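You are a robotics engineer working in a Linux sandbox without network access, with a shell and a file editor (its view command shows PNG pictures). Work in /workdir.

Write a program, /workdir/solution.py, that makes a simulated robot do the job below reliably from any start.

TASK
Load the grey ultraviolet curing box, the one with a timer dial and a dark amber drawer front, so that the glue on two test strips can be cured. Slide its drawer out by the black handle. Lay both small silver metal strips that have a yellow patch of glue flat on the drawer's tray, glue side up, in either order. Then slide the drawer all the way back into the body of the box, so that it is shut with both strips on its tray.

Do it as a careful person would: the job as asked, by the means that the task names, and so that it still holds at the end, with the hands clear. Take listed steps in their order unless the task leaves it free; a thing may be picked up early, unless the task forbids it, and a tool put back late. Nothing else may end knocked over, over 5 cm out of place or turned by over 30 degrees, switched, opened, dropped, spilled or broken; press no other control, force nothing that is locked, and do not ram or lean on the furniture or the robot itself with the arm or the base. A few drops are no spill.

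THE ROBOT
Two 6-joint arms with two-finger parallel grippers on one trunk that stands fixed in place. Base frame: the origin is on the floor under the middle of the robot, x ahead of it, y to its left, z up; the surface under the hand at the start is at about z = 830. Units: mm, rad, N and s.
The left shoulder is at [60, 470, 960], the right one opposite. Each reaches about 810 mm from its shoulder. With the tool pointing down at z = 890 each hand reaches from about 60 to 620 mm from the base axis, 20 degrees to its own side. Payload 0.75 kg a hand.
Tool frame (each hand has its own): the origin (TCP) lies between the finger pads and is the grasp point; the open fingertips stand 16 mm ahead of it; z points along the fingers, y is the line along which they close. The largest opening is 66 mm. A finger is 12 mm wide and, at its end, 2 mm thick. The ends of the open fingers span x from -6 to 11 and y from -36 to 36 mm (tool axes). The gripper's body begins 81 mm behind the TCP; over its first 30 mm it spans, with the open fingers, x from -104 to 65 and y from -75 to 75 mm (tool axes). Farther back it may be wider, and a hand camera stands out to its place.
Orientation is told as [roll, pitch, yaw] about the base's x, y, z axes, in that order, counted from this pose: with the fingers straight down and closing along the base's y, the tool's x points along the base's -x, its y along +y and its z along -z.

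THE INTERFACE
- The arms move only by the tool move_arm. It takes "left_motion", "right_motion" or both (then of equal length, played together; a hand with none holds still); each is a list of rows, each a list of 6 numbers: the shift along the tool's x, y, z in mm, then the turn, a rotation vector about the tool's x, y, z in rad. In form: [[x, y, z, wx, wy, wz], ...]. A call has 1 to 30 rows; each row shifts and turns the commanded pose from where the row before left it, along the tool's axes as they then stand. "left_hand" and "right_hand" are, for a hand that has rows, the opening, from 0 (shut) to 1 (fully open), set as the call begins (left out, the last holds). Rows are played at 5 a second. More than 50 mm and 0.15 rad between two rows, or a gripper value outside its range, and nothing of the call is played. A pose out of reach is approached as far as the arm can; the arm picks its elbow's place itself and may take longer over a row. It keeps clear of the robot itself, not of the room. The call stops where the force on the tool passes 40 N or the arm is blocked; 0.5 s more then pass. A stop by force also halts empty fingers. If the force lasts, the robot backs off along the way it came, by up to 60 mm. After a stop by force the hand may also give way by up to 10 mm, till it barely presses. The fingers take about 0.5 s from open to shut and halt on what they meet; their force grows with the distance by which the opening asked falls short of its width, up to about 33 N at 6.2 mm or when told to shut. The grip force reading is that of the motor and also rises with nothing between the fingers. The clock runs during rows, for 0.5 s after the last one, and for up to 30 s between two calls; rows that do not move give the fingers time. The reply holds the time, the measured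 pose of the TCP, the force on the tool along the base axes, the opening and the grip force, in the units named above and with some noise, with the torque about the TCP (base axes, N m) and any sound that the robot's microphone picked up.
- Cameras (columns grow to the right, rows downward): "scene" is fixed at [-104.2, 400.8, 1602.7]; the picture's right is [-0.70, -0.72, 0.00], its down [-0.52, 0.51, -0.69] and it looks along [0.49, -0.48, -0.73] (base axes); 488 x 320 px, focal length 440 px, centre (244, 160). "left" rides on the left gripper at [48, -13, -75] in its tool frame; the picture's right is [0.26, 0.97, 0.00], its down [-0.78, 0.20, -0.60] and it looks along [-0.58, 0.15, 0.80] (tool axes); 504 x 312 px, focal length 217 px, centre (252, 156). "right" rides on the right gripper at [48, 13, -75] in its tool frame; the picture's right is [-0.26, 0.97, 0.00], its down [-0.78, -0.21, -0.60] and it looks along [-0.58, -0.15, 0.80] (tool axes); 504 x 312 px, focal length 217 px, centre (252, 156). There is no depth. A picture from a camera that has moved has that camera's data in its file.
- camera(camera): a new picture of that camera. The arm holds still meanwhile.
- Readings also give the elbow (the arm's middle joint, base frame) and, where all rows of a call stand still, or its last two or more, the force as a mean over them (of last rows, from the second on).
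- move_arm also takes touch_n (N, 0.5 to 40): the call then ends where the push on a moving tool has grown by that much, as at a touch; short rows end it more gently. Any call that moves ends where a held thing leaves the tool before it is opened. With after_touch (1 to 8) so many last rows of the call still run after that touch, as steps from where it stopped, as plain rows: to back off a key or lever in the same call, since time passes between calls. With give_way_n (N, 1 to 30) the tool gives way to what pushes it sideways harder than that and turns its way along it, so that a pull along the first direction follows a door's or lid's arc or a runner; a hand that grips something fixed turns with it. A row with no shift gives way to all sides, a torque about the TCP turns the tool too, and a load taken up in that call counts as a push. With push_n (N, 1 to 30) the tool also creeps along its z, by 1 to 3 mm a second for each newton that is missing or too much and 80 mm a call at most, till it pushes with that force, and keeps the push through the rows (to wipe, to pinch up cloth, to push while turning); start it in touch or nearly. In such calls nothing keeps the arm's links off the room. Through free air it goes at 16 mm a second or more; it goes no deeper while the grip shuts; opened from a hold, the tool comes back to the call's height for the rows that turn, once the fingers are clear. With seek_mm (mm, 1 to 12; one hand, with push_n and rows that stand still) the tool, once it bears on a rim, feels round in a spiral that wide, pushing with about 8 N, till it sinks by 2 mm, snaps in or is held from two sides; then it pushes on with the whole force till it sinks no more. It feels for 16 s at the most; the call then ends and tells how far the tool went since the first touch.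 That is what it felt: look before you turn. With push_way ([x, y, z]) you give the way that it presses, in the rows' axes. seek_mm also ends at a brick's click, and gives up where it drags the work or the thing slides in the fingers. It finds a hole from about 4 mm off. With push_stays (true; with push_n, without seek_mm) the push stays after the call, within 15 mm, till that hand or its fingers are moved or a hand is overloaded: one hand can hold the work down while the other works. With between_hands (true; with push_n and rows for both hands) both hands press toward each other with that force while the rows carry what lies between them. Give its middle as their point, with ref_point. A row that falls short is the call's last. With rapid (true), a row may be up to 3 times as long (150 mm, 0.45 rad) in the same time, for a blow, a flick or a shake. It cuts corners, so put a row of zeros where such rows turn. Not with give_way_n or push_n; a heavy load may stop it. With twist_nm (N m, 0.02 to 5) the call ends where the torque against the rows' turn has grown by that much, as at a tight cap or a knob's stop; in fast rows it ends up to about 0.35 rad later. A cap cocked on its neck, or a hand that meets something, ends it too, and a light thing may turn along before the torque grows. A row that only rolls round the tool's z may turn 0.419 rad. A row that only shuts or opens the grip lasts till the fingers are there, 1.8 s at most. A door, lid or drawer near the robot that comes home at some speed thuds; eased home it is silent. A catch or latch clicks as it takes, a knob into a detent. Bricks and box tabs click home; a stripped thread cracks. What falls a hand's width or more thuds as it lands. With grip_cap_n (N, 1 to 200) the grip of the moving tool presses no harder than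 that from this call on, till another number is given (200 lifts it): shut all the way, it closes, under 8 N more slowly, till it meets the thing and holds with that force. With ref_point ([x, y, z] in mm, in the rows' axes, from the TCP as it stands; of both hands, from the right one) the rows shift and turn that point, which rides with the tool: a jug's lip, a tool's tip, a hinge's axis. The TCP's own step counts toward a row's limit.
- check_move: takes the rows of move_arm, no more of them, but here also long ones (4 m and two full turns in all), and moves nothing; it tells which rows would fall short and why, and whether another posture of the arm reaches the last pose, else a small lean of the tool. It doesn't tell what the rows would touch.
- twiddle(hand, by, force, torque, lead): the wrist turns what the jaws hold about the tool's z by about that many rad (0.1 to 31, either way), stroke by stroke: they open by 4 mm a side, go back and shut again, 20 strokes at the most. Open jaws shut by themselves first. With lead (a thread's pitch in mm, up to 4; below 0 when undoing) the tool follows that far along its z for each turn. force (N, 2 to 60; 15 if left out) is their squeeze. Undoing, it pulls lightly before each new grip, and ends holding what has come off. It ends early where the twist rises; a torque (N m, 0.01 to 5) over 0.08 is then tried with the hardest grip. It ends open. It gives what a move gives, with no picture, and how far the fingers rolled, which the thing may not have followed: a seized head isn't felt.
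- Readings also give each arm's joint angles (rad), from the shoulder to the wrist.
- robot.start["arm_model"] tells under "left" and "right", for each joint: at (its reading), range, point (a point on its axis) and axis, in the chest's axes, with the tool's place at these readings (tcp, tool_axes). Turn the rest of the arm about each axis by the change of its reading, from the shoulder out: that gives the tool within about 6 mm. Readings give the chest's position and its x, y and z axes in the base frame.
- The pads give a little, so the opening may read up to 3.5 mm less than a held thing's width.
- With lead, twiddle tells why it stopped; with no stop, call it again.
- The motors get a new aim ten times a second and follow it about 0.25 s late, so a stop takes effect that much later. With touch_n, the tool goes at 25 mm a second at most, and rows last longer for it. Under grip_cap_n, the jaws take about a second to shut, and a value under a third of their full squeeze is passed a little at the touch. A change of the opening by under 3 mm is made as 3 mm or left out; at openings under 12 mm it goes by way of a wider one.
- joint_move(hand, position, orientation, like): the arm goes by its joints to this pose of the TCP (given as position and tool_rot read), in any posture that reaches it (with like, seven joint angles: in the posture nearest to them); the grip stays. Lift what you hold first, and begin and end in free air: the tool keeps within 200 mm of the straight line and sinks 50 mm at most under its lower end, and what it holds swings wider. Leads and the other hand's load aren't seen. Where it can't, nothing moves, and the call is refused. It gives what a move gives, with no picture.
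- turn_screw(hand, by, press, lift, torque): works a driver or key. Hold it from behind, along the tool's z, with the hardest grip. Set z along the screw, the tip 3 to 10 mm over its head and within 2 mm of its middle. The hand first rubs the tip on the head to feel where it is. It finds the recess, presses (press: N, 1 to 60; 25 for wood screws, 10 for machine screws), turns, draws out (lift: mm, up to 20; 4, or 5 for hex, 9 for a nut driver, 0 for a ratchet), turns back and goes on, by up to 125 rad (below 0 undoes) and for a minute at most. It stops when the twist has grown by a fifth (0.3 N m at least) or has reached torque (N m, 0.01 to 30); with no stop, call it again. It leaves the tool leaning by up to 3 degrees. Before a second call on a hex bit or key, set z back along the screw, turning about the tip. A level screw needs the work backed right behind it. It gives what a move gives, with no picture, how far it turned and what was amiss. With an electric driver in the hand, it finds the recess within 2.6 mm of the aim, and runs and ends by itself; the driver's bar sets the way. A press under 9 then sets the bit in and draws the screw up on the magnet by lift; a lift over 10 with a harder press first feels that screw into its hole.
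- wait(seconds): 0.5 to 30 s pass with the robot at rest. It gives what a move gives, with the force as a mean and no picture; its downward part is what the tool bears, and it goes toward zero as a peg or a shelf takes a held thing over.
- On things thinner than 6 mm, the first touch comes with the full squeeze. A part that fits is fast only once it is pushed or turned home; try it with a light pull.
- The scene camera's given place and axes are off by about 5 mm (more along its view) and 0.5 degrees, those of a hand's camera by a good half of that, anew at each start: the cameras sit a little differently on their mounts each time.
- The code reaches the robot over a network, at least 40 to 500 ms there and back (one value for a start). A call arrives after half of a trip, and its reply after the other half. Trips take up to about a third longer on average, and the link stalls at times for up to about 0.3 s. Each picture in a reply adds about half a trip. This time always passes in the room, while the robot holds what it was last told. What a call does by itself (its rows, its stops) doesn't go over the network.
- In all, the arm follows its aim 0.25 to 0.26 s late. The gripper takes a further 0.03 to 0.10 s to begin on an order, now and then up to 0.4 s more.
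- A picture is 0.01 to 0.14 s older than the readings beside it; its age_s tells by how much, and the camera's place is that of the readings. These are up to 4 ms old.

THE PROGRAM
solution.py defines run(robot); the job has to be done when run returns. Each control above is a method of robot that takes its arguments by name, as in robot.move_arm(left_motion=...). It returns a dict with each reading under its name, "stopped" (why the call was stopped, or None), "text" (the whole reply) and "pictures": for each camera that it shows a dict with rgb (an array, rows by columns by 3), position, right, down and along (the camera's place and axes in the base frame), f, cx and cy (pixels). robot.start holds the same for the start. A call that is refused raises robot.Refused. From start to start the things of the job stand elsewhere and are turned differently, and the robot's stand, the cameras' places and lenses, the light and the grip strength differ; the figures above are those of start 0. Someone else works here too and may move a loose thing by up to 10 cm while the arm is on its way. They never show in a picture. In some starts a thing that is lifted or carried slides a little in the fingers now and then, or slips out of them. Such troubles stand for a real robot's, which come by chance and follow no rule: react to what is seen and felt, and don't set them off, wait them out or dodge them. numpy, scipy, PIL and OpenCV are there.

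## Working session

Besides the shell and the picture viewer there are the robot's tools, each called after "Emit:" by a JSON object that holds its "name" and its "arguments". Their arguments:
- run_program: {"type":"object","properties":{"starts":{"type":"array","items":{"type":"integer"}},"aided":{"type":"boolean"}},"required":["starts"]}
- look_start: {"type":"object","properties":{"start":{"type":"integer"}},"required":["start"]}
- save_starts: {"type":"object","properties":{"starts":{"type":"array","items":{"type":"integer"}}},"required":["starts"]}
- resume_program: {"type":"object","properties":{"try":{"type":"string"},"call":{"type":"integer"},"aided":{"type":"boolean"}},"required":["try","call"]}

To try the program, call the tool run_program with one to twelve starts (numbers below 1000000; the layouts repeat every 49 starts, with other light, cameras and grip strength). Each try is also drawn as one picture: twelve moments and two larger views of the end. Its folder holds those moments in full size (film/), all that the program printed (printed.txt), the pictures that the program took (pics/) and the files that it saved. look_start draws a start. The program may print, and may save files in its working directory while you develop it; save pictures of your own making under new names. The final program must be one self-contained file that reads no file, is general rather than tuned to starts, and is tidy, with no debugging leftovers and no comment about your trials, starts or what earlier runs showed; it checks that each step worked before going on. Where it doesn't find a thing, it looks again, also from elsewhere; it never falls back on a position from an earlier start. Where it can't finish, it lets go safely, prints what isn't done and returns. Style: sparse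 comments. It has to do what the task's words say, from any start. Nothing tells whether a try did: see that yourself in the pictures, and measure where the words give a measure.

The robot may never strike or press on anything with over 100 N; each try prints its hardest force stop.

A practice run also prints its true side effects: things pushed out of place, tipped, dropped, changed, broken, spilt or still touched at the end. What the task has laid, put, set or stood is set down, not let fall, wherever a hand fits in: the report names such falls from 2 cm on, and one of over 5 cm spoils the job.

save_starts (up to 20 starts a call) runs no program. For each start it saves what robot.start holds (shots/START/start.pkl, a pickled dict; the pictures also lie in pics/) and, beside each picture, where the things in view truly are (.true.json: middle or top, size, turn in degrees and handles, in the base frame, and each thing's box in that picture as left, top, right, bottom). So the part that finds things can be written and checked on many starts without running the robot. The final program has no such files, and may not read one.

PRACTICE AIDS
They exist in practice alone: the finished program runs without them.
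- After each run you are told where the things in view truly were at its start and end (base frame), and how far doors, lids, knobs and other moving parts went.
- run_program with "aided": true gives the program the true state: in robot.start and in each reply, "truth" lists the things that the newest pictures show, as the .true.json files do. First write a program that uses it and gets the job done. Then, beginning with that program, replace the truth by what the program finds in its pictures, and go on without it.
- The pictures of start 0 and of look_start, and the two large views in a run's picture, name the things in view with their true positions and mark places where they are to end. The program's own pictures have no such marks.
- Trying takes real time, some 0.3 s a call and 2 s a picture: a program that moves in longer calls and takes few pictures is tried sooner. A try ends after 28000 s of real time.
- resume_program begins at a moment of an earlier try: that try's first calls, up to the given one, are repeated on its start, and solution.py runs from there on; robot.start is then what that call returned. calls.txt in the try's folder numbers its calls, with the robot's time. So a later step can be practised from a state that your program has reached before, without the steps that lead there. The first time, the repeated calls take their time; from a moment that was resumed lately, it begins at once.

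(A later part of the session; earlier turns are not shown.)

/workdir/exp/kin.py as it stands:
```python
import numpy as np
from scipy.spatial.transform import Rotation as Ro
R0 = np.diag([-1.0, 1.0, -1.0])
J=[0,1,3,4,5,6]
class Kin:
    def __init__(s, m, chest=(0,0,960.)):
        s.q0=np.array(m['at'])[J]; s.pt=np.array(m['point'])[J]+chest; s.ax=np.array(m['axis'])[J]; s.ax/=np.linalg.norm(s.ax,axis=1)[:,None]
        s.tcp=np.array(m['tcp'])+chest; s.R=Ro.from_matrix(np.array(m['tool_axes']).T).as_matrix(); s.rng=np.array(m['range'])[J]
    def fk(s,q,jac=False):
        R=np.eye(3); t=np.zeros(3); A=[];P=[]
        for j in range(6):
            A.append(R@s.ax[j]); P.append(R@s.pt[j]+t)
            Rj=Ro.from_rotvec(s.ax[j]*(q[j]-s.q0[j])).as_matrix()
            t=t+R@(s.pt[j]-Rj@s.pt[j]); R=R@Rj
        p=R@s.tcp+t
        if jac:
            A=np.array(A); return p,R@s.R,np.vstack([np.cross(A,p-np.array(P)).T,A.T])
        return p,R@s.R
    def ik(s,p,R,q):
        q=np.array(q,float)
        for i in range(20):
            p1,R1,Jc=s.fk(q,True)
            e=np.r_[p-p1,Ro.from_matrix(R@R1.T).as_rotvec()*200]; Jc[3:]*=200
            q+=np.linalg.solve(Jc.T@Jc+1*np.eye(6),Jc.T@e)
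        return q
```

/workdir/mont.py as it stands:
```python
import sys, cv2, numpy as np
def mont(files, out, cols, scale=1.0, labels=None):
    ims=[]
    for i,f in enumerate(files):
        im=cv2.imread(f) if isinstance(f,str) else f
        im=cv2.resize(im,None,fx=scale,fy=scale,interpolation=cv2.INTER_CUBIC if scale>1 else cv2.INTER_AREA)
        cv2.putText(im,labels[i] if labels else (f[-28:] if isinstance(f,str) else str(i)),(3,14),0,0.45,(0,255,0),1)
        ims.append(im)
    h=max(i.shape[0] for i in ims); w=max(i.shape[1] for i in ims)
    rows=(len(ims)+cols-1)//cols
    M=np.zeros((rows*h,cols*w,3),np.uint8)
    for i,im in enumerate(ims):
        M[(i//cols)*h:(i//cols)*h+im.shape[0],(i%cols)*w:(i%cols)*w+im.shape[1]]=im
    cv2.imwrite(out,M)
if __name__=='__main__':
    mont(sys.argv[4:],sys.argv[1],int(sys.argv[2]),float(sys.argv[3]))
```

View /workdir/tmp/m.png

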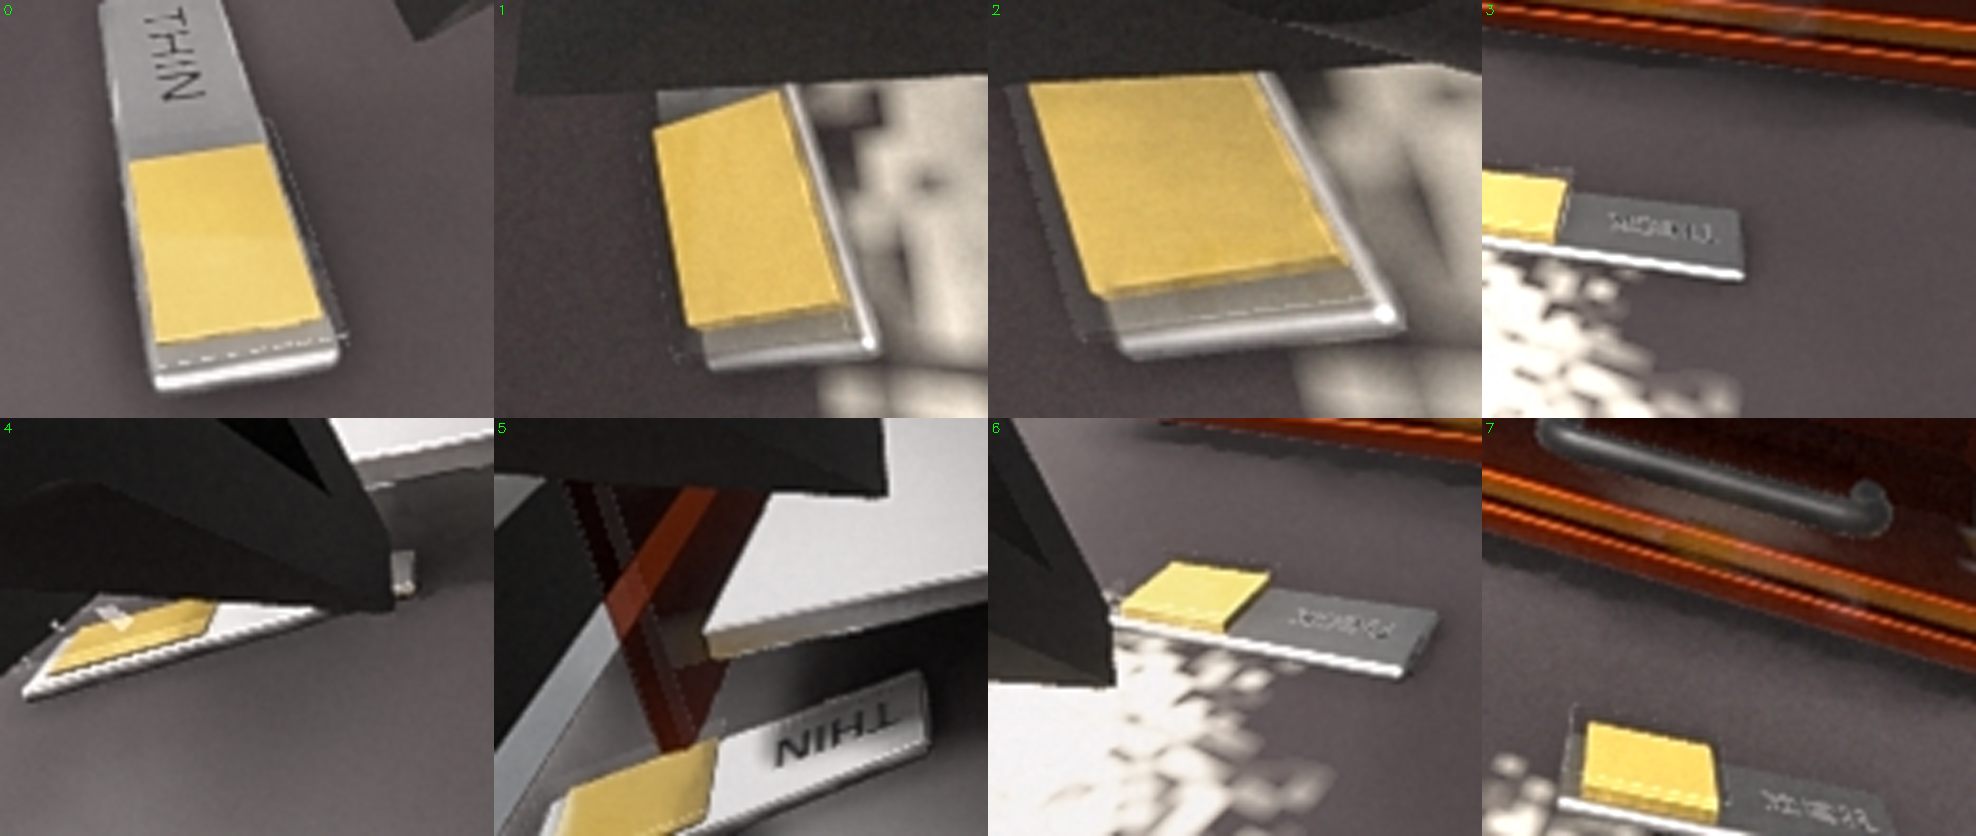

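```bash
cd /workdir; cat > tmp/a5.py <<'E'
import pickle,cv2,numpy as np,sys
sys.path.insert(0,'.')
from mont import mont
from scipy.spatial.transform import Rotation as Ro
from scipy.optimize import least_squares
np.set_printoptions(precision=1,suppress=True,linewidth=170)
S0=pickle.load(open('runs/005_start0/data.pkl','rb'))['shots']
H=np.array([460,150,0.])
def cam(p): return np.array([p['right'],p['down'],p['along']]).T, np.array(p['position'])-H
def solve(p,P,uv):
    R,t=cam(p)
    def res(x):
        q=(P-t-x[3:])@(Ro.from_rotvec(x[:3]).as_matrix()@R)
        return np.r_[(q[:,:2]/q[:,2:]*p['f']+[p['cx'],p['cy']]-uv).ravel(),x[3:]/20]
    r=least_squares(res,np.zeros(6)); print(np.degrees(r.x[:3]),r.x[3:],r.fun)
    return Ro.from_rotvec(r.x[:3]).as_matrix()@R,t+r.x[3:]
def up(x,y): return [504-x/2,312-y/2]
ims=[]
for i,P,uv in [(4,[(33,115,978),(33,50,978),(40,160,1060),(40,-160,1060),(30,-100,1002),(-47,-24+0,834)],[up(405,335),up(497,347),up(356,186),up(704,283),up(657,340),up(620,606)])]:
    p=S0[i]['pic']
    R,t=solve(p,np.array(P,float),np.array(uv))
    Y,Z=np.meshgrid(np.arange(180,-180,-.25),np.arange(1080,820,-.25))
    q=(np.stack([Y*0+40,Y,Z],-1)-t)@R; u=(q[...,:2]/q[...,2:]*p['f']+[p['cx']-.5,p['cy']-.5]).astype(np.float32)
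    im=cv2.remap(p['rgb'][...,::-1],u[...,0],u[...,1],cv2.INTER_CUBIC); im=(255*(im/255.)**.7).astype(np.uint8)
    for y in range(-160,161,20):
        cv2.line(im,(4*(180-y),0),(4*(180-y),1040),(0,200,0),1); cv2.putText(im,str(y),(4*(180-y),20),0,.5,(255,0,0),1)
    for z in range(840,1080,20):
        cv2.line(im,(0,4*(1080-z)),(1440,4*(1080-z)),(0,200,0),1); cv2.putText(im,str(z),(0,4*(1080-z)),0,.5,(255,0,0),1)
    cv2.imwrite('tmp/m.png',im)
E
python3 tmp/a5.py
```

```text
[-0.6 -3.7  2.2] [-8.5 -2.2 -4.6] [-1.3  0.2 -0.4  0.5  0.9 -0.3  0.1 -0.5  0.2  0.8  0.4 -0.6 -0.4 -0.1 -0.2]
```

View /workdir/tmp/m.png

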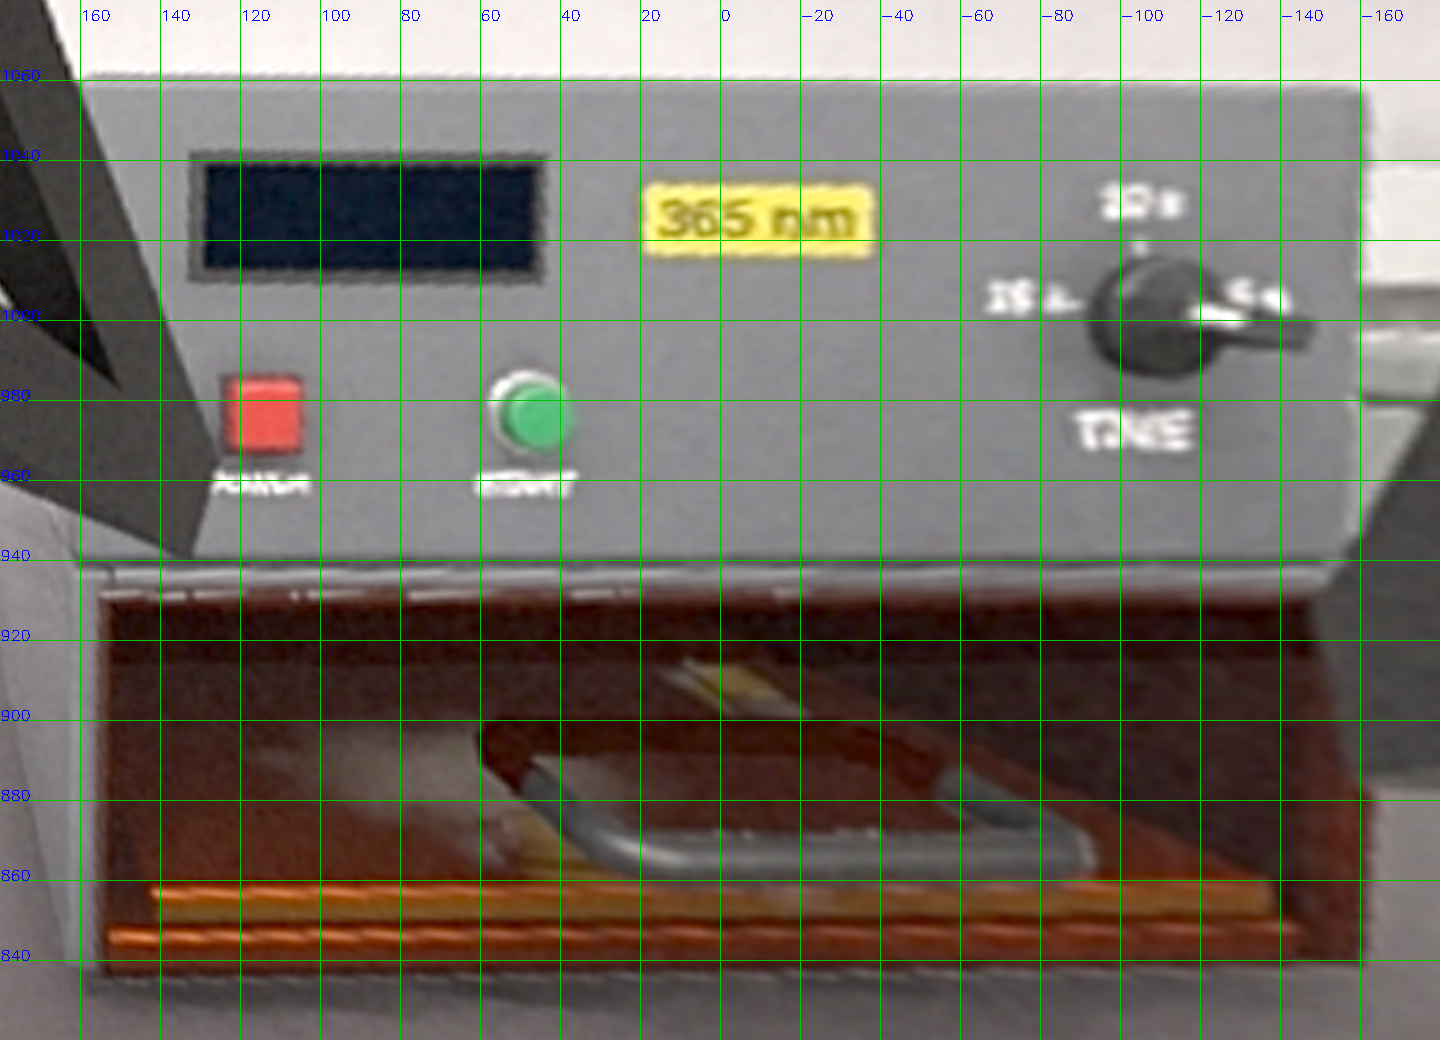

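```bash
cd /workdir; cat > tmp/a6.py <<'E'
import pickle,cv2,numpy as np,sys
sys.path.insert(0,'.')
from mont import mont
S=pickle.load(open('runs/006_start0/data.pkl','rb'))['shots']
S0=pickle.load(open('runs/005_start0/data.pkl','rb'))['shots']
ims=[]
for s in (S0[5],S0[14],S0[18],S[25]):
    im=(255*(s['pic']['rgb'][...,::-1]/255.)**.55).astype(np.uint8)
    if s['cam']=='scene': im=im[160:,120:372]; im=cv2.resize(im,None,fx=4,fy=4,interpolation=cv2.INTER_CUBIC)
    else:
        im=cv2.resize(im,None,fx=2,fy=2,interpolation=cv2.INTER_CUBIC)
    ims.append(im)
mont(ims,'tmp/m.png',2,1)
E
python3 tmp/a6.py; python3 - <<'E'
import cv2,numpy as np,sys
sys.path.insert(0,'/workdir')
from mont import mont
ims=[]
for s,x,y in [(4,80,40),(5,70,0),(13,130,20),(24,70,80),(26,150,100),(11,210,90),(8,180,40),(12,130,20)]:
    im=cv2.imread(f'/workdir/shots/{s}/pics/000_scene.png')[y:y+160,x:x+160]
    ims.append((255*(im/255.)**.6).astype(np.uint8))
mont(ims,'/workdir/tmp/m2.png',4,2.6)
E
```

```text
(no output)
```

View /workdir/tmp/m.png

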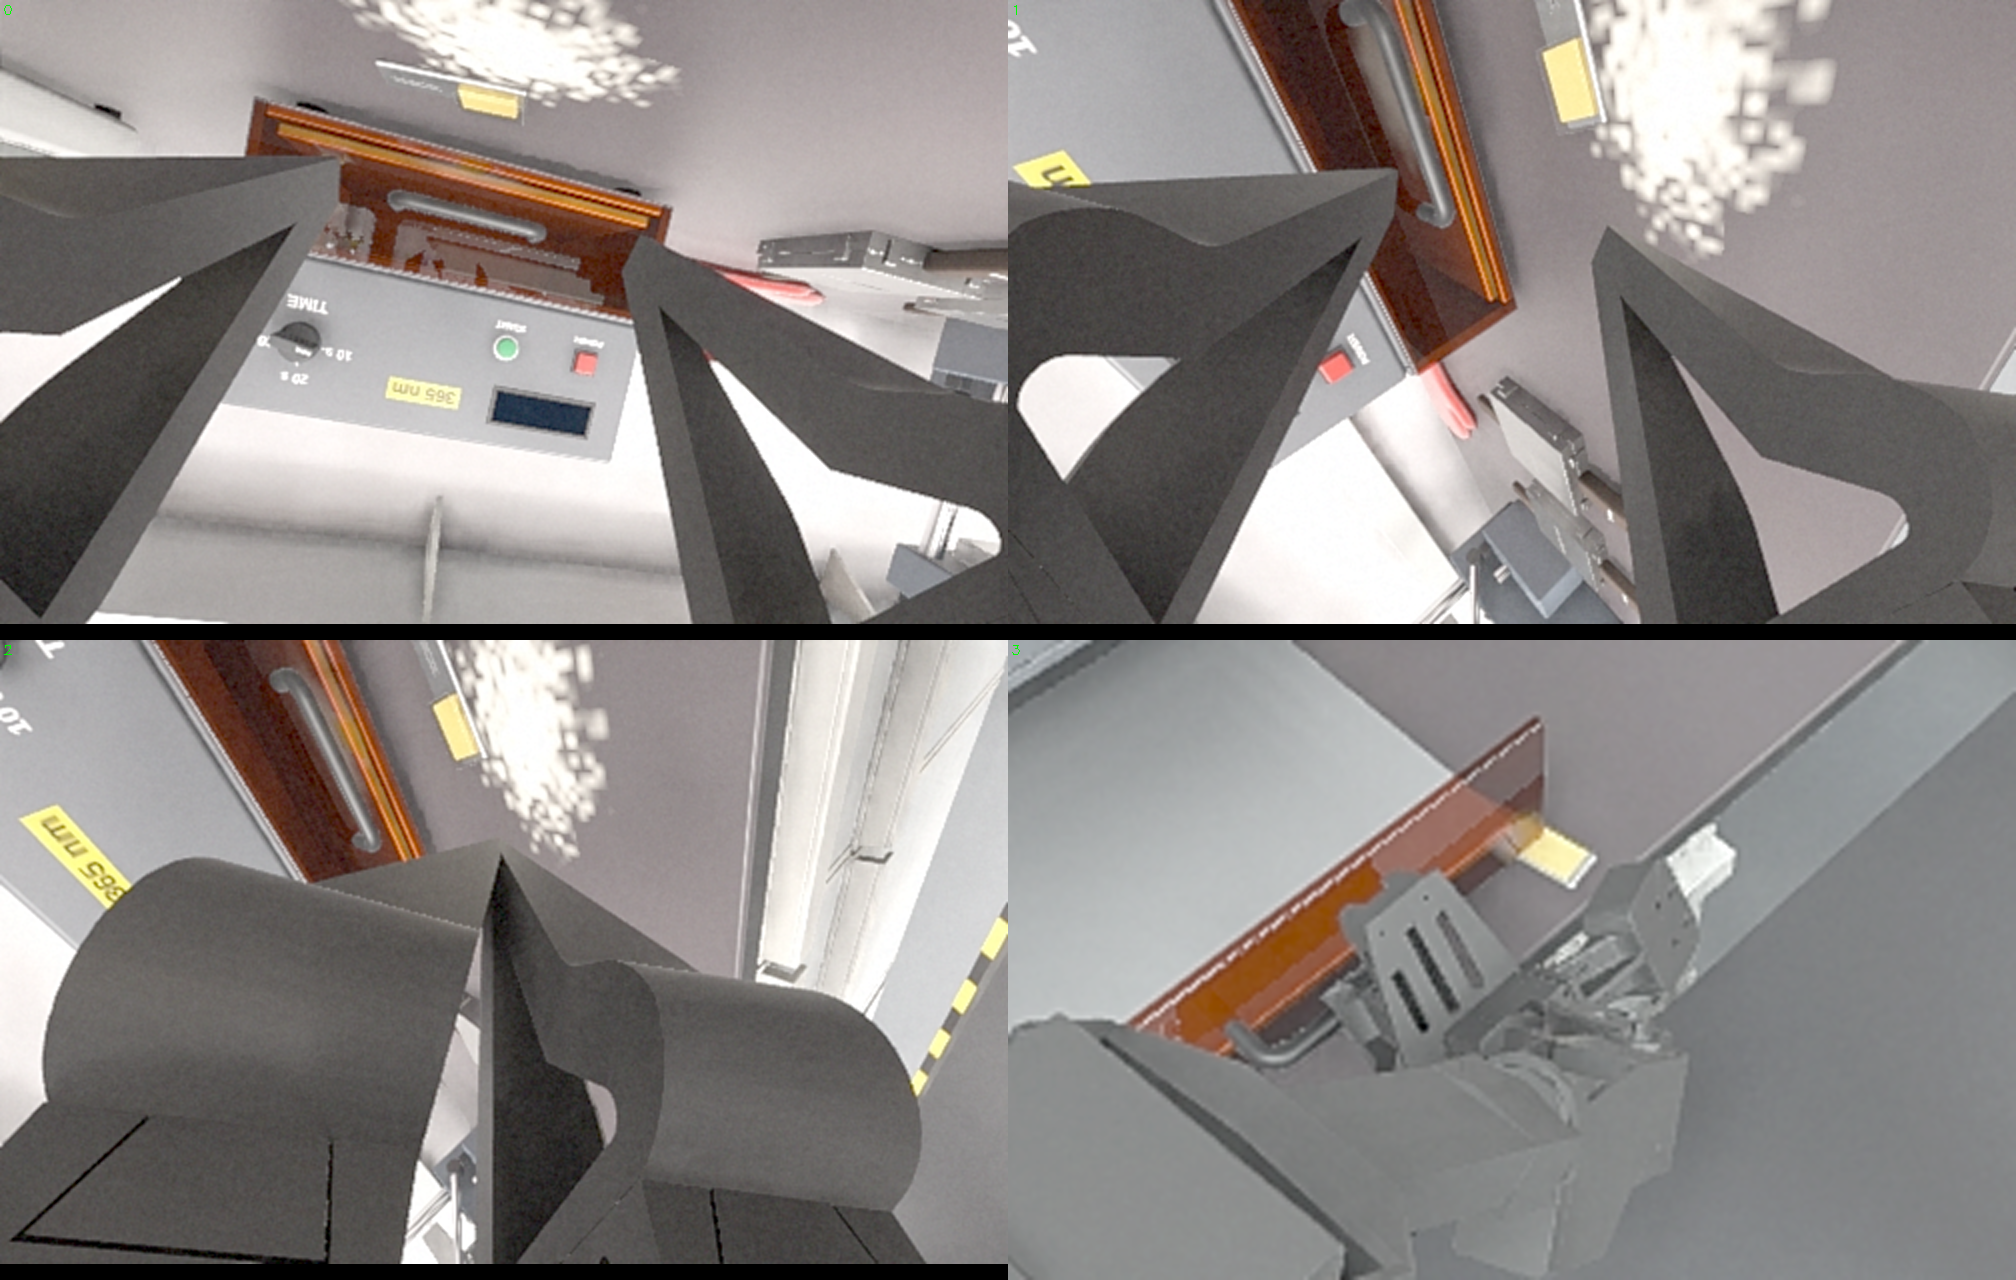

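View /workdir/tmp/m2.png

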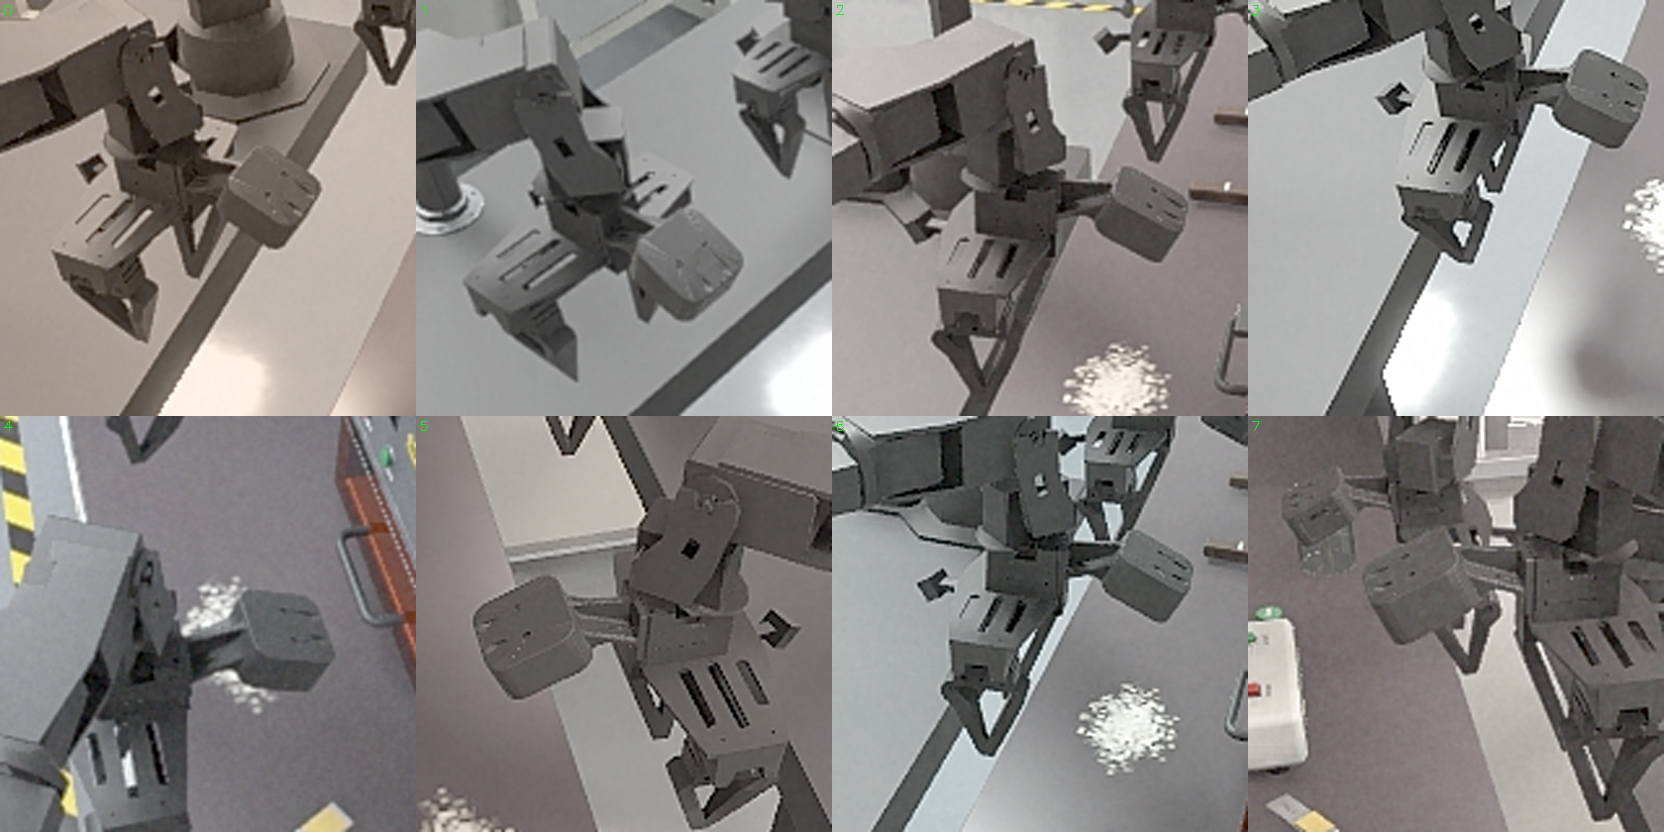

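```bash
cd /workdir; cat > tmp/a7.py <<'E'
import pickle,cv2,numpy as np,sys
sys.path.insert(0,'exp')
from kin import *
np.set_printoptions(precision=1,suppress=True,linewidth=170)
S0=pickle.load(open('runs/005_start0/data.pkl','rb'))['shots']
s=S0[5]; p=s['pic']; r=s['read']
Rt=Ro.from_euler('xyz',r['left_tool_rot']).as_matrix()@R0
Rc=Rt.T@np.array([p['right'],p['down'],p['along']]).T; c=Rt.T@(p['position']-np.array(r['left_position']))
print(c,np.round(Rc,3).tolist())
def ray(x,y): return Rc@[(x/2-252)/217.2,(y/2-156)/217.2,1]
def onplane(x,y,Y):
    d=ray(x,y); return c+d*(Y-c[1])/d[1]
def tri(obs):
    A=[];b=[]
    for x,y,sh in obs:
        d=ray(x,y); d/=np.linalg.norm(d); M=np.eye(3)-np.outer(d,d); A.append(M); b.append(M@(c-[0,sh,0]))
    return np.linalg.lstsq(np.vstack(A),np.hstack(b),rcond=None)[0]
print('tipA',tri([(339,159,-33),(388,170,-23),(501,200,0)]),tri([(641,235,33),(599,227,23),(501,200,0)]))
print('tipB',tri([(340,197,-33),(387,206,-23)]),tri([(622,271,33),(584,262,23)]))
print('win',tri([(296,225,-33),(352,240,-23)]),tri([(661,306,33),(612,293,23)]))
print('knee',tri([(832,469,33),(754,457,23),(548,420,0)]))
for a in [(340,197,-33),(88,622,-33),(622,271,33),(695,622,33),(584,262,23),(638,622,23),(387,206,-23),(190,622,-23)]: print(a,onplane(*a))
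print('bulge',tri([(986,510,23),(663,415,0)]), tri([(880,372,23),(610,320,0)]))
print('hole',tri([(1002,545,33),(900,525,23),(617,478,0)]))
# fingertips in many starts
import json
for st in range(12):
    d=pickle.load(open(f'shots/{st}/start.pkl','rb')); o=[]
    for h in ('left','right'):
        p=d['pictures'][h]; Rt=Ro.from_euler('xyz',d[h+'_tool_rot']).as_matrix()@R0
        o.append(Rt.T@(p['position']-np.array(d[h+'_position'])))
    print(o,p['f'])
E
python3 tmp/a7.py
```

```text
[ 47.7 -13.  -74.7] [[0.258, -0.775, -0.577], [0.966, 0.207, 0.155], [-0.0, -0.597, 0.802]]
tipA [13.5 -4.5 11.6] [12.  -4.1 15.2]
tipB [ 3.9 -4.9 15.4] [ 1.2 -3.4 17.3]
win [ 4.8 -7.4 -2.6] [ 9.3 -5.2 -8.7]
knee [ 15.9   0.  -46.8]
(340, 197, -33) [ 12.3 -33.   -2.3]
(88, 622, -33) [  3.5 -33.  -62.7]
(622, 271, 33) [-2.5 33.  24.6]
(695, 622, 33) [-16.6  33.  -51. ]
(584, 262, 23) [-3.6 23.  26.8]
(638, 622, 23) [-15.3  23.  -52.2]
(387, 206, -23) [ 18.4 -23.  -14.1]
(190, 622, -23) [ 14.5 -23.  -65.3]
bulge [ 30.8   0.4 -59.5] [ 31.6  -0.8 -50.1]
hole [ 23.9   1.2 -58. ]
[array([ 48.2, -12.4, -75.3]), array([ 47.4,  12.4, -74.1])] 217.2
[array([ 48.3, -12.9, -75.2]), array([ 49.6,  13.1, -74.1])] 217.2
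[array([ 48. , -13. , -75.1]), array([ 48.1,  11.9, -74.2])] 217.2
[array([ 48.4, -13. , -75.2]), array([ 47.7,  11.9, -74.2])] 217.2
[array([ 48. , -12.7, -75.3]), array([ 47.6,  13.7, -74.2])] 217.2
[array([ 48.2, -12.9, -75.1]), array([ 47.2,  12.5, -74.2])] 217.2
[array([ 48.2, -12.9, -75.5]), array([ 48.7,  11.6, -74.2])] 217.2
[array([ 48.3, -12.4, -75.2]), array([ 49. ,  12.6, -74.1])] 217.2
[array([ 48.1, -12.8, -75.3]), array([ 48.6,  11.6, -73.9])] 217.2
[array([ 48.3, -12.9, -75.1]), array([ 48.5,  12.1, -74.3])] 217.2
[array([ 48.2, -12.8, -75.3]), array([ 47.9,  12.2, -74.4])] 217.2
[array([ 48.4, -12.5, -75.1]), array([ 47.6,  13.4, -74.1])] 217.2
```

```bash
cd /workdir; cat > exp/vis.py <<'E'
import numpy as np, cv2
from scipy.spatial.transform import Rotation as Ro
from scipy.optimize import least_squares
from scipy.ndimage import map_coordinates
R0 = np.diag([-1.0, 1.0, -1.0])
def channels(rgb):
    im=cv2.GaussianBlur(rgb.astype(np.float32),(0,0),0.7); r,g,b=im[...,0],im[...,1],im[...,2]; s=r+g+b+40
    return dict(dark=-0.3*np.log(s),yellow=(np.minimum(r,g)-b)/s*1.5,amber=(r-g)/s*1.5,green=(g-np.maximum(r,b))/s*2)
def fmask(p,r,h):
    m=np.zeros(p['rgb'].shape[:2],np.uint8)
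    if h=='scene': return m
    Rt=Ro.from_euler('xyz',r[h+'_tool_rot']).as_matrix()@R0
    Rc=Rt.T@np.array([p['right'],p['down'],p['along']]).T; c=Rt.T@(p['position']-np.array(r[h+'_position']))
    F=np.array([(-5,-4,18),(15,-4,18),(-5,6,18),(15,6,18),(-20,-4,-64),(20,-4,-64),(33,8,-48),(33,42,-48),(-20,42,-64),(33,42,-64),(33,8,-64)],float)
    for s in (-1,1):
        P=F+[0,r[h+'_width']/2,0]; P[:,1]*=s
        q=(P-c)@Rc; q[:,2]=np.maximum(q[:,2],3); u=q[:,:2]/q[:,2:]*p['f']+[p['cx'],p['cy']]
        cv2.fillConvexPoly(m,cv2.convexHull(u.astype(np.int32)),1)
    return m
def rect(x,y0,y1,z0,z1,ch,step=8):
    P=[];N=[]
    for a,b,n in (((y0,z0),(y1,z0),(0,1)),((y0,z1),(y1,z1),(0,-1)),((y0,z0),(y0,z1),(1,0)),((y1,z0),(y1,z1),(-1,0))):
        k=step if isinstance(step,tuple) else (4,4)
        k=k[0] if n[0]==0 else k[1]
        for t in (np.arange(k)+1)/(k+1):
            P.append((x,a[0]+t*(b[0]-a[0]),a[1]+t*(b[1]-a[1]))); N.append((0,*n))
    return P,N,[ch]*len(P)
def disc(x,y,z,r,ch,k=8):
    a=np.arange(k)*2*np.pi/k
    return [(x,y+r*np.cos(t),z+r*np.sin(t)) for t in a],[(0,-np.cos(t),-np.sin(t)) for t in a],[ch]*k
M0=np.array([38.5,45,130,1012,1040, 39.5,-38,20,1016,1034, 35,156,842,934, 34,9,9, 34,8, 33,15])
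def model(m,drawer=0):
    parts=[rect(*m[0:5],'dark',(10,4)),rect(*m[5:10],'yellow',(8,3)),rect(m[10]-drawer,-m[11],m[11],m[12],m[13],'amber',(24,9)),
      rect(m[14],115-m[15],115+m[15],978-m[16],978+m[16],'amber',(2,2)),disc(m[17],50,978,m[18],'green'),disc(m[19],-100,1002,m[20],'dark')]
    return np.array(sum((p[0] for p in parts),[])),np.array(sum((p[1] for p in parts),[]),float),np.array(sum((p[2] for p in parts),[]))
def proj(P,R,t,p):
    q=(P-t)@R
    return q[:,:2]/np.maximum(q[:,2:],5)*p['f']+[p['cx']-.5,p['cy']-.5]
def measure(P,N,C,R,t,p,ch,mask,rad):
    u=proj(P,R,t,p); T=np.cross(N,[1,0,0]); d=proj(P+T,R,t,p)-u; d/=np.linalg.norm(d,axis=1)[:,None]+1e-9
    n=np.c_[-d[:,1],d[:,0]]; n*=np.sign(np.sum(n*(proj(P+N,R,t,p)-u),1))[:,None]
    s=np.arange(-rad-1,rad+1.01,.5); U=u[:,None]+n[:,None]*s[None,:,None]
    prof=np.zeros(U.shape[:2])
    for c in ch:
        k=C==c
        for o in (-1,0,1):
            V=U[k]+o*d[k][:,None]
            prof[k]+=map_coordinates(ch[c],[V[...,1],V[...,0]],order=1,mode='nearest')/3
    bad=map_coordinates(mask,[U[...,1],U[...,0]],order=0,cval=1)>0
    g=prof[:,4:]-prof[:,:-4]; g[bad[:,4:]|bad[:,:-4]]=0; s=s[2:-2]
    k=np.clip(np.argmax(g*(1-.4*(s/rad)**2),1),1,len(s)-2); i=np.arange(len(k))
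    a,b,c=g[i,k-1],g[i,k],g[i,k+1]
    off=s[k]+.5*np.clip(.5*(a-c)/np.minimum(a-2*b+c,-1e-6),-1,1)
    ok=(b>.04)&~bad[:,bad.shape[1]//2]&(((P-t)@R)[:,2]>20)
    return ok,u+n*off[:,None],n
def fit(p,r,h,H,m=M0,x0=None,drawer=0,rads=(14,9,6,4,3,2)):
    R=np.array([p['right'],p['down'],p['along']]).T; t=np.array(p['position'])-H
    ch=channels(p['rgb']); mask=fmask(p,r,h); P,N,C=model(m,drawer)
    x=np.zeros(6) if x0 is None else x0
    for rad in rads:
        ok,u,n=measure(P,N,C,Ro.from_rotvec(x[:3]).as_matrix()@R,t+x[3:],p,ch,mask,rad)
        f=lambda x: np.r_[np.sum((proj(P[ok],Ro.from_rotvec(x[:3]).as_matrix()@R,t+x[3:],p)-u[ok])*n[ok],1),x[:3]/.06*rad/4,x[3:]/10*rad/4]
        o=least_squares(f,x,loss='cauchy',f_scale=rad/4,x_scale=[.01]*3+[3]*3); x=o.x
    return dict(x=x,ok=ok,u=u,n=n,res=o.fun[:-6],R=R,t=t,mask=mask,P=P)
E
cat > tmp/a8.py <<'E'
import pickle,sys
sys.path[:0]=['.','exp']
from vis import *
from mont import mont
np.set_printoptions(precision=1,suppress=True,linewidth=170)
S=pickle.load(open('runs/006_start0/data.pkl','rb'))['shots']
S0=pickle.load(open('runs/005_start0/data.pkl','rb'))['shots']
L=[S0[i] for i in (0,1,2,3,4,5,6,7,8,9,10)]+[S[i] for i in list(range(12))+[14,15,16,17]]
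H=np.array([460,150,0.]); m=M0.astype(float)
X=[None]*len(L)
for it in range(3):
    F=[]
    for s,x in zip(L,X):
        if x is None:
            best=None
            for x0 in [np.zeros(6)]+[np.r_[v*s_*.05,0,0,0] for v in np.eye(3) for s_ in (-1,1)]:
                f=fit(s['pic'],s['read'],s['cam'],H,m,x0); sc=np.sum(abs(f['res'])<.7)
                if best is None or sc>best[0]: best=sc,f
            F.append(best[1])
        else: F.append(fit(s['pic'],s['read'],s['cam'],H,m,x,rads=(3,2)))
    def res(v):
        mm=v[:len(m)]; P=model(mm)[0]; o=[(mm-M0)/np.array([1,9,9,9,9,.2,9,9,9,9,3,3,9,9,1,3,3,1,3,9,9])]
        for i,(s,f) in enumerate(zip(L,F)):
            x=v[len(m)+6*i:][:6]; ok=f['ok']
            o+=[np.sum((proj(P[ok],Ro.from_rotvec(x[:3]).as_matrix()@f['R'],f['t']+x[3:],s['pic'])-f['u'][ok])*f['n'][ok],1),x[3:]/40]
        return np.concatenate(o)
    o=least_squares(res,np.r_[m,np.concatenate([f['x'] for f in F])],loss='cauchy',f_scale=.5,x_scale='jac',max_nfev=15)
    m=o.x[:len(m)]; X=list(o.x[len(m):].reshape(-1,6)); print(m)
ims=[]
for s,f,x in zip(L,F,X):
    h=s['cam']; r=s['read']; Rt=Ro.from_euler('xyz',r[h+'_tool_rot']).as_matrix()@R0
    dR=Ro.from_rotvec(x[:3]).as_matrix(); d=np.array(r[h+'_position'])-s['pic']['position']
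    print(h[0],f['ok'].sum(),np.sum(abs(f['res'])<.7),'rot',np.degrees(x[:3]),'in tool',np.degrees(Rt.T@x[:3]),'dtcp',x[3:]+dR@d-d,'tool',Rt.T@(x[3:]+dR@d-d),'q',np.degrees(r[h+'_joint angles'])[[0,1,3,4,5,6]].round())
    im=s['pic']['rgb'][...,::-1].copy(); im[f['mask']>0,0]+=40
    for u in proj(f['P'],dR@f['R'],f['t']+x[3:],s['pic']): cv2.circle(im,tuple(np.round(u).astype(int).tolist()),1,(0,255,0),-1)
    ims.append(im)
mont(ims[::3],'tmp/m.png',3,1)
pickle.dump((L,X,m),open('tmp/fit0.pkl','wb'))
E
python3 tmp/a8.py
```

```text
[  37.2   47.5  129.2 1012.6 1037.7   39.5  -34.2   23.1 1016.1 1034.1   29.5  153.   845.9  935.2   35.3    9.     8.9   34.3    7.5   34.4   14.8]
[  37.4   50.3  129.  1012.6 1037.4   39.5  -33.5   23.5 1016.  1033.9   29.   152.7  846.4  935.4   35.7    9.     8.9   34.7    7.5   35.3   15. ]
[  37.5   50.5  129.1 1012.5 1037.4   39.5  -33.5   23.6 1016.  1033.9   29.2  152.8  846.3  935.3   35.7    9.     8.9   34.7    7.6   35.6   15.1]
l 58 50 rot [-0.4  4.2  0.1] in tool [ 0.4  4.2 -0.1] dtcp [30.6 -7.6 -3.4] tool [-30.6  -7.6   3.2] q [ 37.  -8.  84.   0. 104.  37.]
l 104 100 rot [-1.5  2.6 -0.8] in tool [1.7 2.6 0.3] dtcp [ 1.1 -0.1  7.4] tool [-3.6 -0.1 -6.5] q [ 68.  -1. 105. -20.  69.  74.]
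l 107 107 rot [-0.5  3.2 -0.5] in tool [0.7 3.2 0.1] dtcp [-0.4  0.2  6.5] tool [-4.3  0.3 -4.9] q [ 80.  -1. 115. -49.  67. 101.]
l 112 108 rot [-0.6  2.2 -1.3] in tool [ 1.8  1.8 -0.2] dtcp [1.9 0.5 7. ] tool [-6.4  1.2 -3.2] q [ 75. -24. 129. -52.  54.  79.]
l 120 110 rot [-0.8 -0.6  0.7] in tool [-0.4 -1.  -0.7] dtcp [ 7.1  1.1 10.6] tool [-11.2   5.4  -3.2] q [ 28. -36. 147.  26.  21. -32.]
l 107 107 rot [0.3 2.2 0.1] in tool [-0.3  2.2  0.2] dtcp [-3.4  3.  -0.9] tool [ 2.4  3.1 -2.5] q [ 85.  10. 125. -71.  67. 130.]
l 79 70 rot [-0.2  1.3 -0.9] in tool [1.5 0.3 0.4] dtcp [-1.8 -0.5 -0.8] tool [ 0.9 -1.6 -1. ] q [ 75.   7. 121. -68.  58.  72.]
l 74 63 rot [-0.4  1.5 -1. ] in tool [ 1.5 -1.1  0.3] dtcp [-3.9 -5.5 -1.4] tool [-5.5 -3.4 -2.4] q [ 75.   7. 121. -68.  58.  27.]
l 106 102 rot [-0.2  1.7 -0.3] in tool [ 0.3  1.7 -0. ] dtcp [-2.5  2.3 -1.4] tool [ 2.6  2.4 -1.3] q [ 75.   7. 121. -68.  59. 118.]
l 69 61 rot [-0.5  3.1 -0.3] in tool [-1.9  2.6 -0.3] dtcp [-6.1  4.2  0. ] tool [-0.5  5.4 -5. ] q [ 75.   7. 122. -68.  58. 162.]
l 39 39 rot [0.  2.2 0.8] in tool [-2.2  0.6 -0.4] dtcp [-6.3 -0.9 -5.5] tool [ 5.   6.5 -2. ] q [ 75.   7. 121. -67.  58. 175.]
r 81 77 rot [-1.6 -0.8  1.4] in tool [ 0.3 -0.2 -2.2] dtcp [ 0.8  4.1 14.5] tool [-11.8   3.6  -8.7] q [ 81.  14.  85. -44.  63.  75.]
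r 89 82 rot [-1.4 -0.4  1.9] in tool [ 0.7  0.1 -2.2] dtcp [ 0.7  0.3 13.3] tool [ -5.1   0.1 -12.3] q [ 75.  34.  54. -16.  81.  56.]
r 127 118 rot [-2.  -1.2  2.5] in tool [-0.2  0.6 -3.3] dtcp [-2.7 -0.2  7.8] tool [-4.1  1.8 -6.9] q [ 65.   3. 110. -31.  27.  42.]
r 102 98 rot [-1.1 -1.9  2.2] in tool [-0.7 -1.1 -2.8] dtcp [-5.4  4.6  9.7] tool [-6.6  6.6 -7.5] q [ 79.  17. 106. -74.  40. 103.]
r 64 62 rot [-1.3 -2.3  1.5] in tool [-0.5 -2.3 -1.9] dtcp [-5.7  5.2  8.3] tool [-3.5  5.2 -9.4] q [ 84.  40.  67. -57.  76. 101.]
r 108 105 rot [-1.4 -1.1  2.2] in tool [ 0.2 -0.6 -2.8] dtcp [-3.5  1.7 11.5] tool [ -6.3  -2.4 -10. ] q [ 79.  29.  81. -48.  55.  37.]
r 53 49 rot [-1.7 -2.   0.9] in tool [-0.2 -1.6 -2.3] dtcp [-5.4  7.4 10.3] tool [ 2.5 10.2 -9. ] q [ 79.  29.  81. -48.  54. 129.]
r 117 111 rot [-1.6 -1.5  2.1] in tool [ 0.3 -0.1 -3. ] dtcp [-3.9  0.7  8.3] tool [-3.3  3.1 -8. ] q [ 73.  35.  68. -29.  46.  47.]
r 93 85 rot [-2.2 -0.9  1.1] in tool [ 1.4  0.8 -2. ] dtcp [-1.8  2.8  8.1] tool [-4.3  3.3 -6.9] q [ 63.  19.  71. -12.  63.  26.]
r 122 106 rot [-1.9 -1.3  2.4] in tool [ 0.2  0.4 -3.3] dtcp [-4.7  1.   6.2] tool [-2.   4.  -6.4] q [ 64.  28.  80. -21.  35.  33.]
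r 82 67 rot [-1.9 -1.7  3. ] in tool [ 0.3  0.1 -3.9] dtcp [-4.  -1.1  4.4] tool [ 0.4  2.1 -5.7] q [ 63.  33.  79. -18.  35.  30.]
r 63 59 rot [-1.3 -2.4  2.3] in tool [ 0.2 -2.  -2.9] dtcp [-2.7  4.3  5.7] tool [-2.   4.8 -5.5] q [ 76.  27.  91. -40.  52.  84.]
r 82 81 rot [-1.8 -0.5  1.4] in tool [ 0.3  0.2 -2.3] dtcp [ 2.2  4.3 16.2] tool [-14.    3.2  -8.9] q [ 81.  14.  85. -44.  64.  75.]
l 101 101 rot [-0.6  2.  -0.9] in tool [1.  2.  0.2] dtcp [-1.1  1.4  2.3] tool [-0.8  1.4 -2.4] q [ 71.   1. 112. -50.  61.  94.]
l 80 77 rot [-0.5  1.7 -1.1] in tool [ 1.7 -1.2  0.2] dtcp [-3.4 -6.  -0.3] tool [-6.  -2.1 -2.5] q [ 75.   5. 120. -66.  60.  23.]
l 46 44 rot [-0.6  1.7 -1.1] in tool [ 1.6 -1.2  0.2] dtcp [-2.  -5.5 -0.9] tool [-5.6 -1.9 -1.1] q [ 61.  15. 114. -75.  48.  24.]
```

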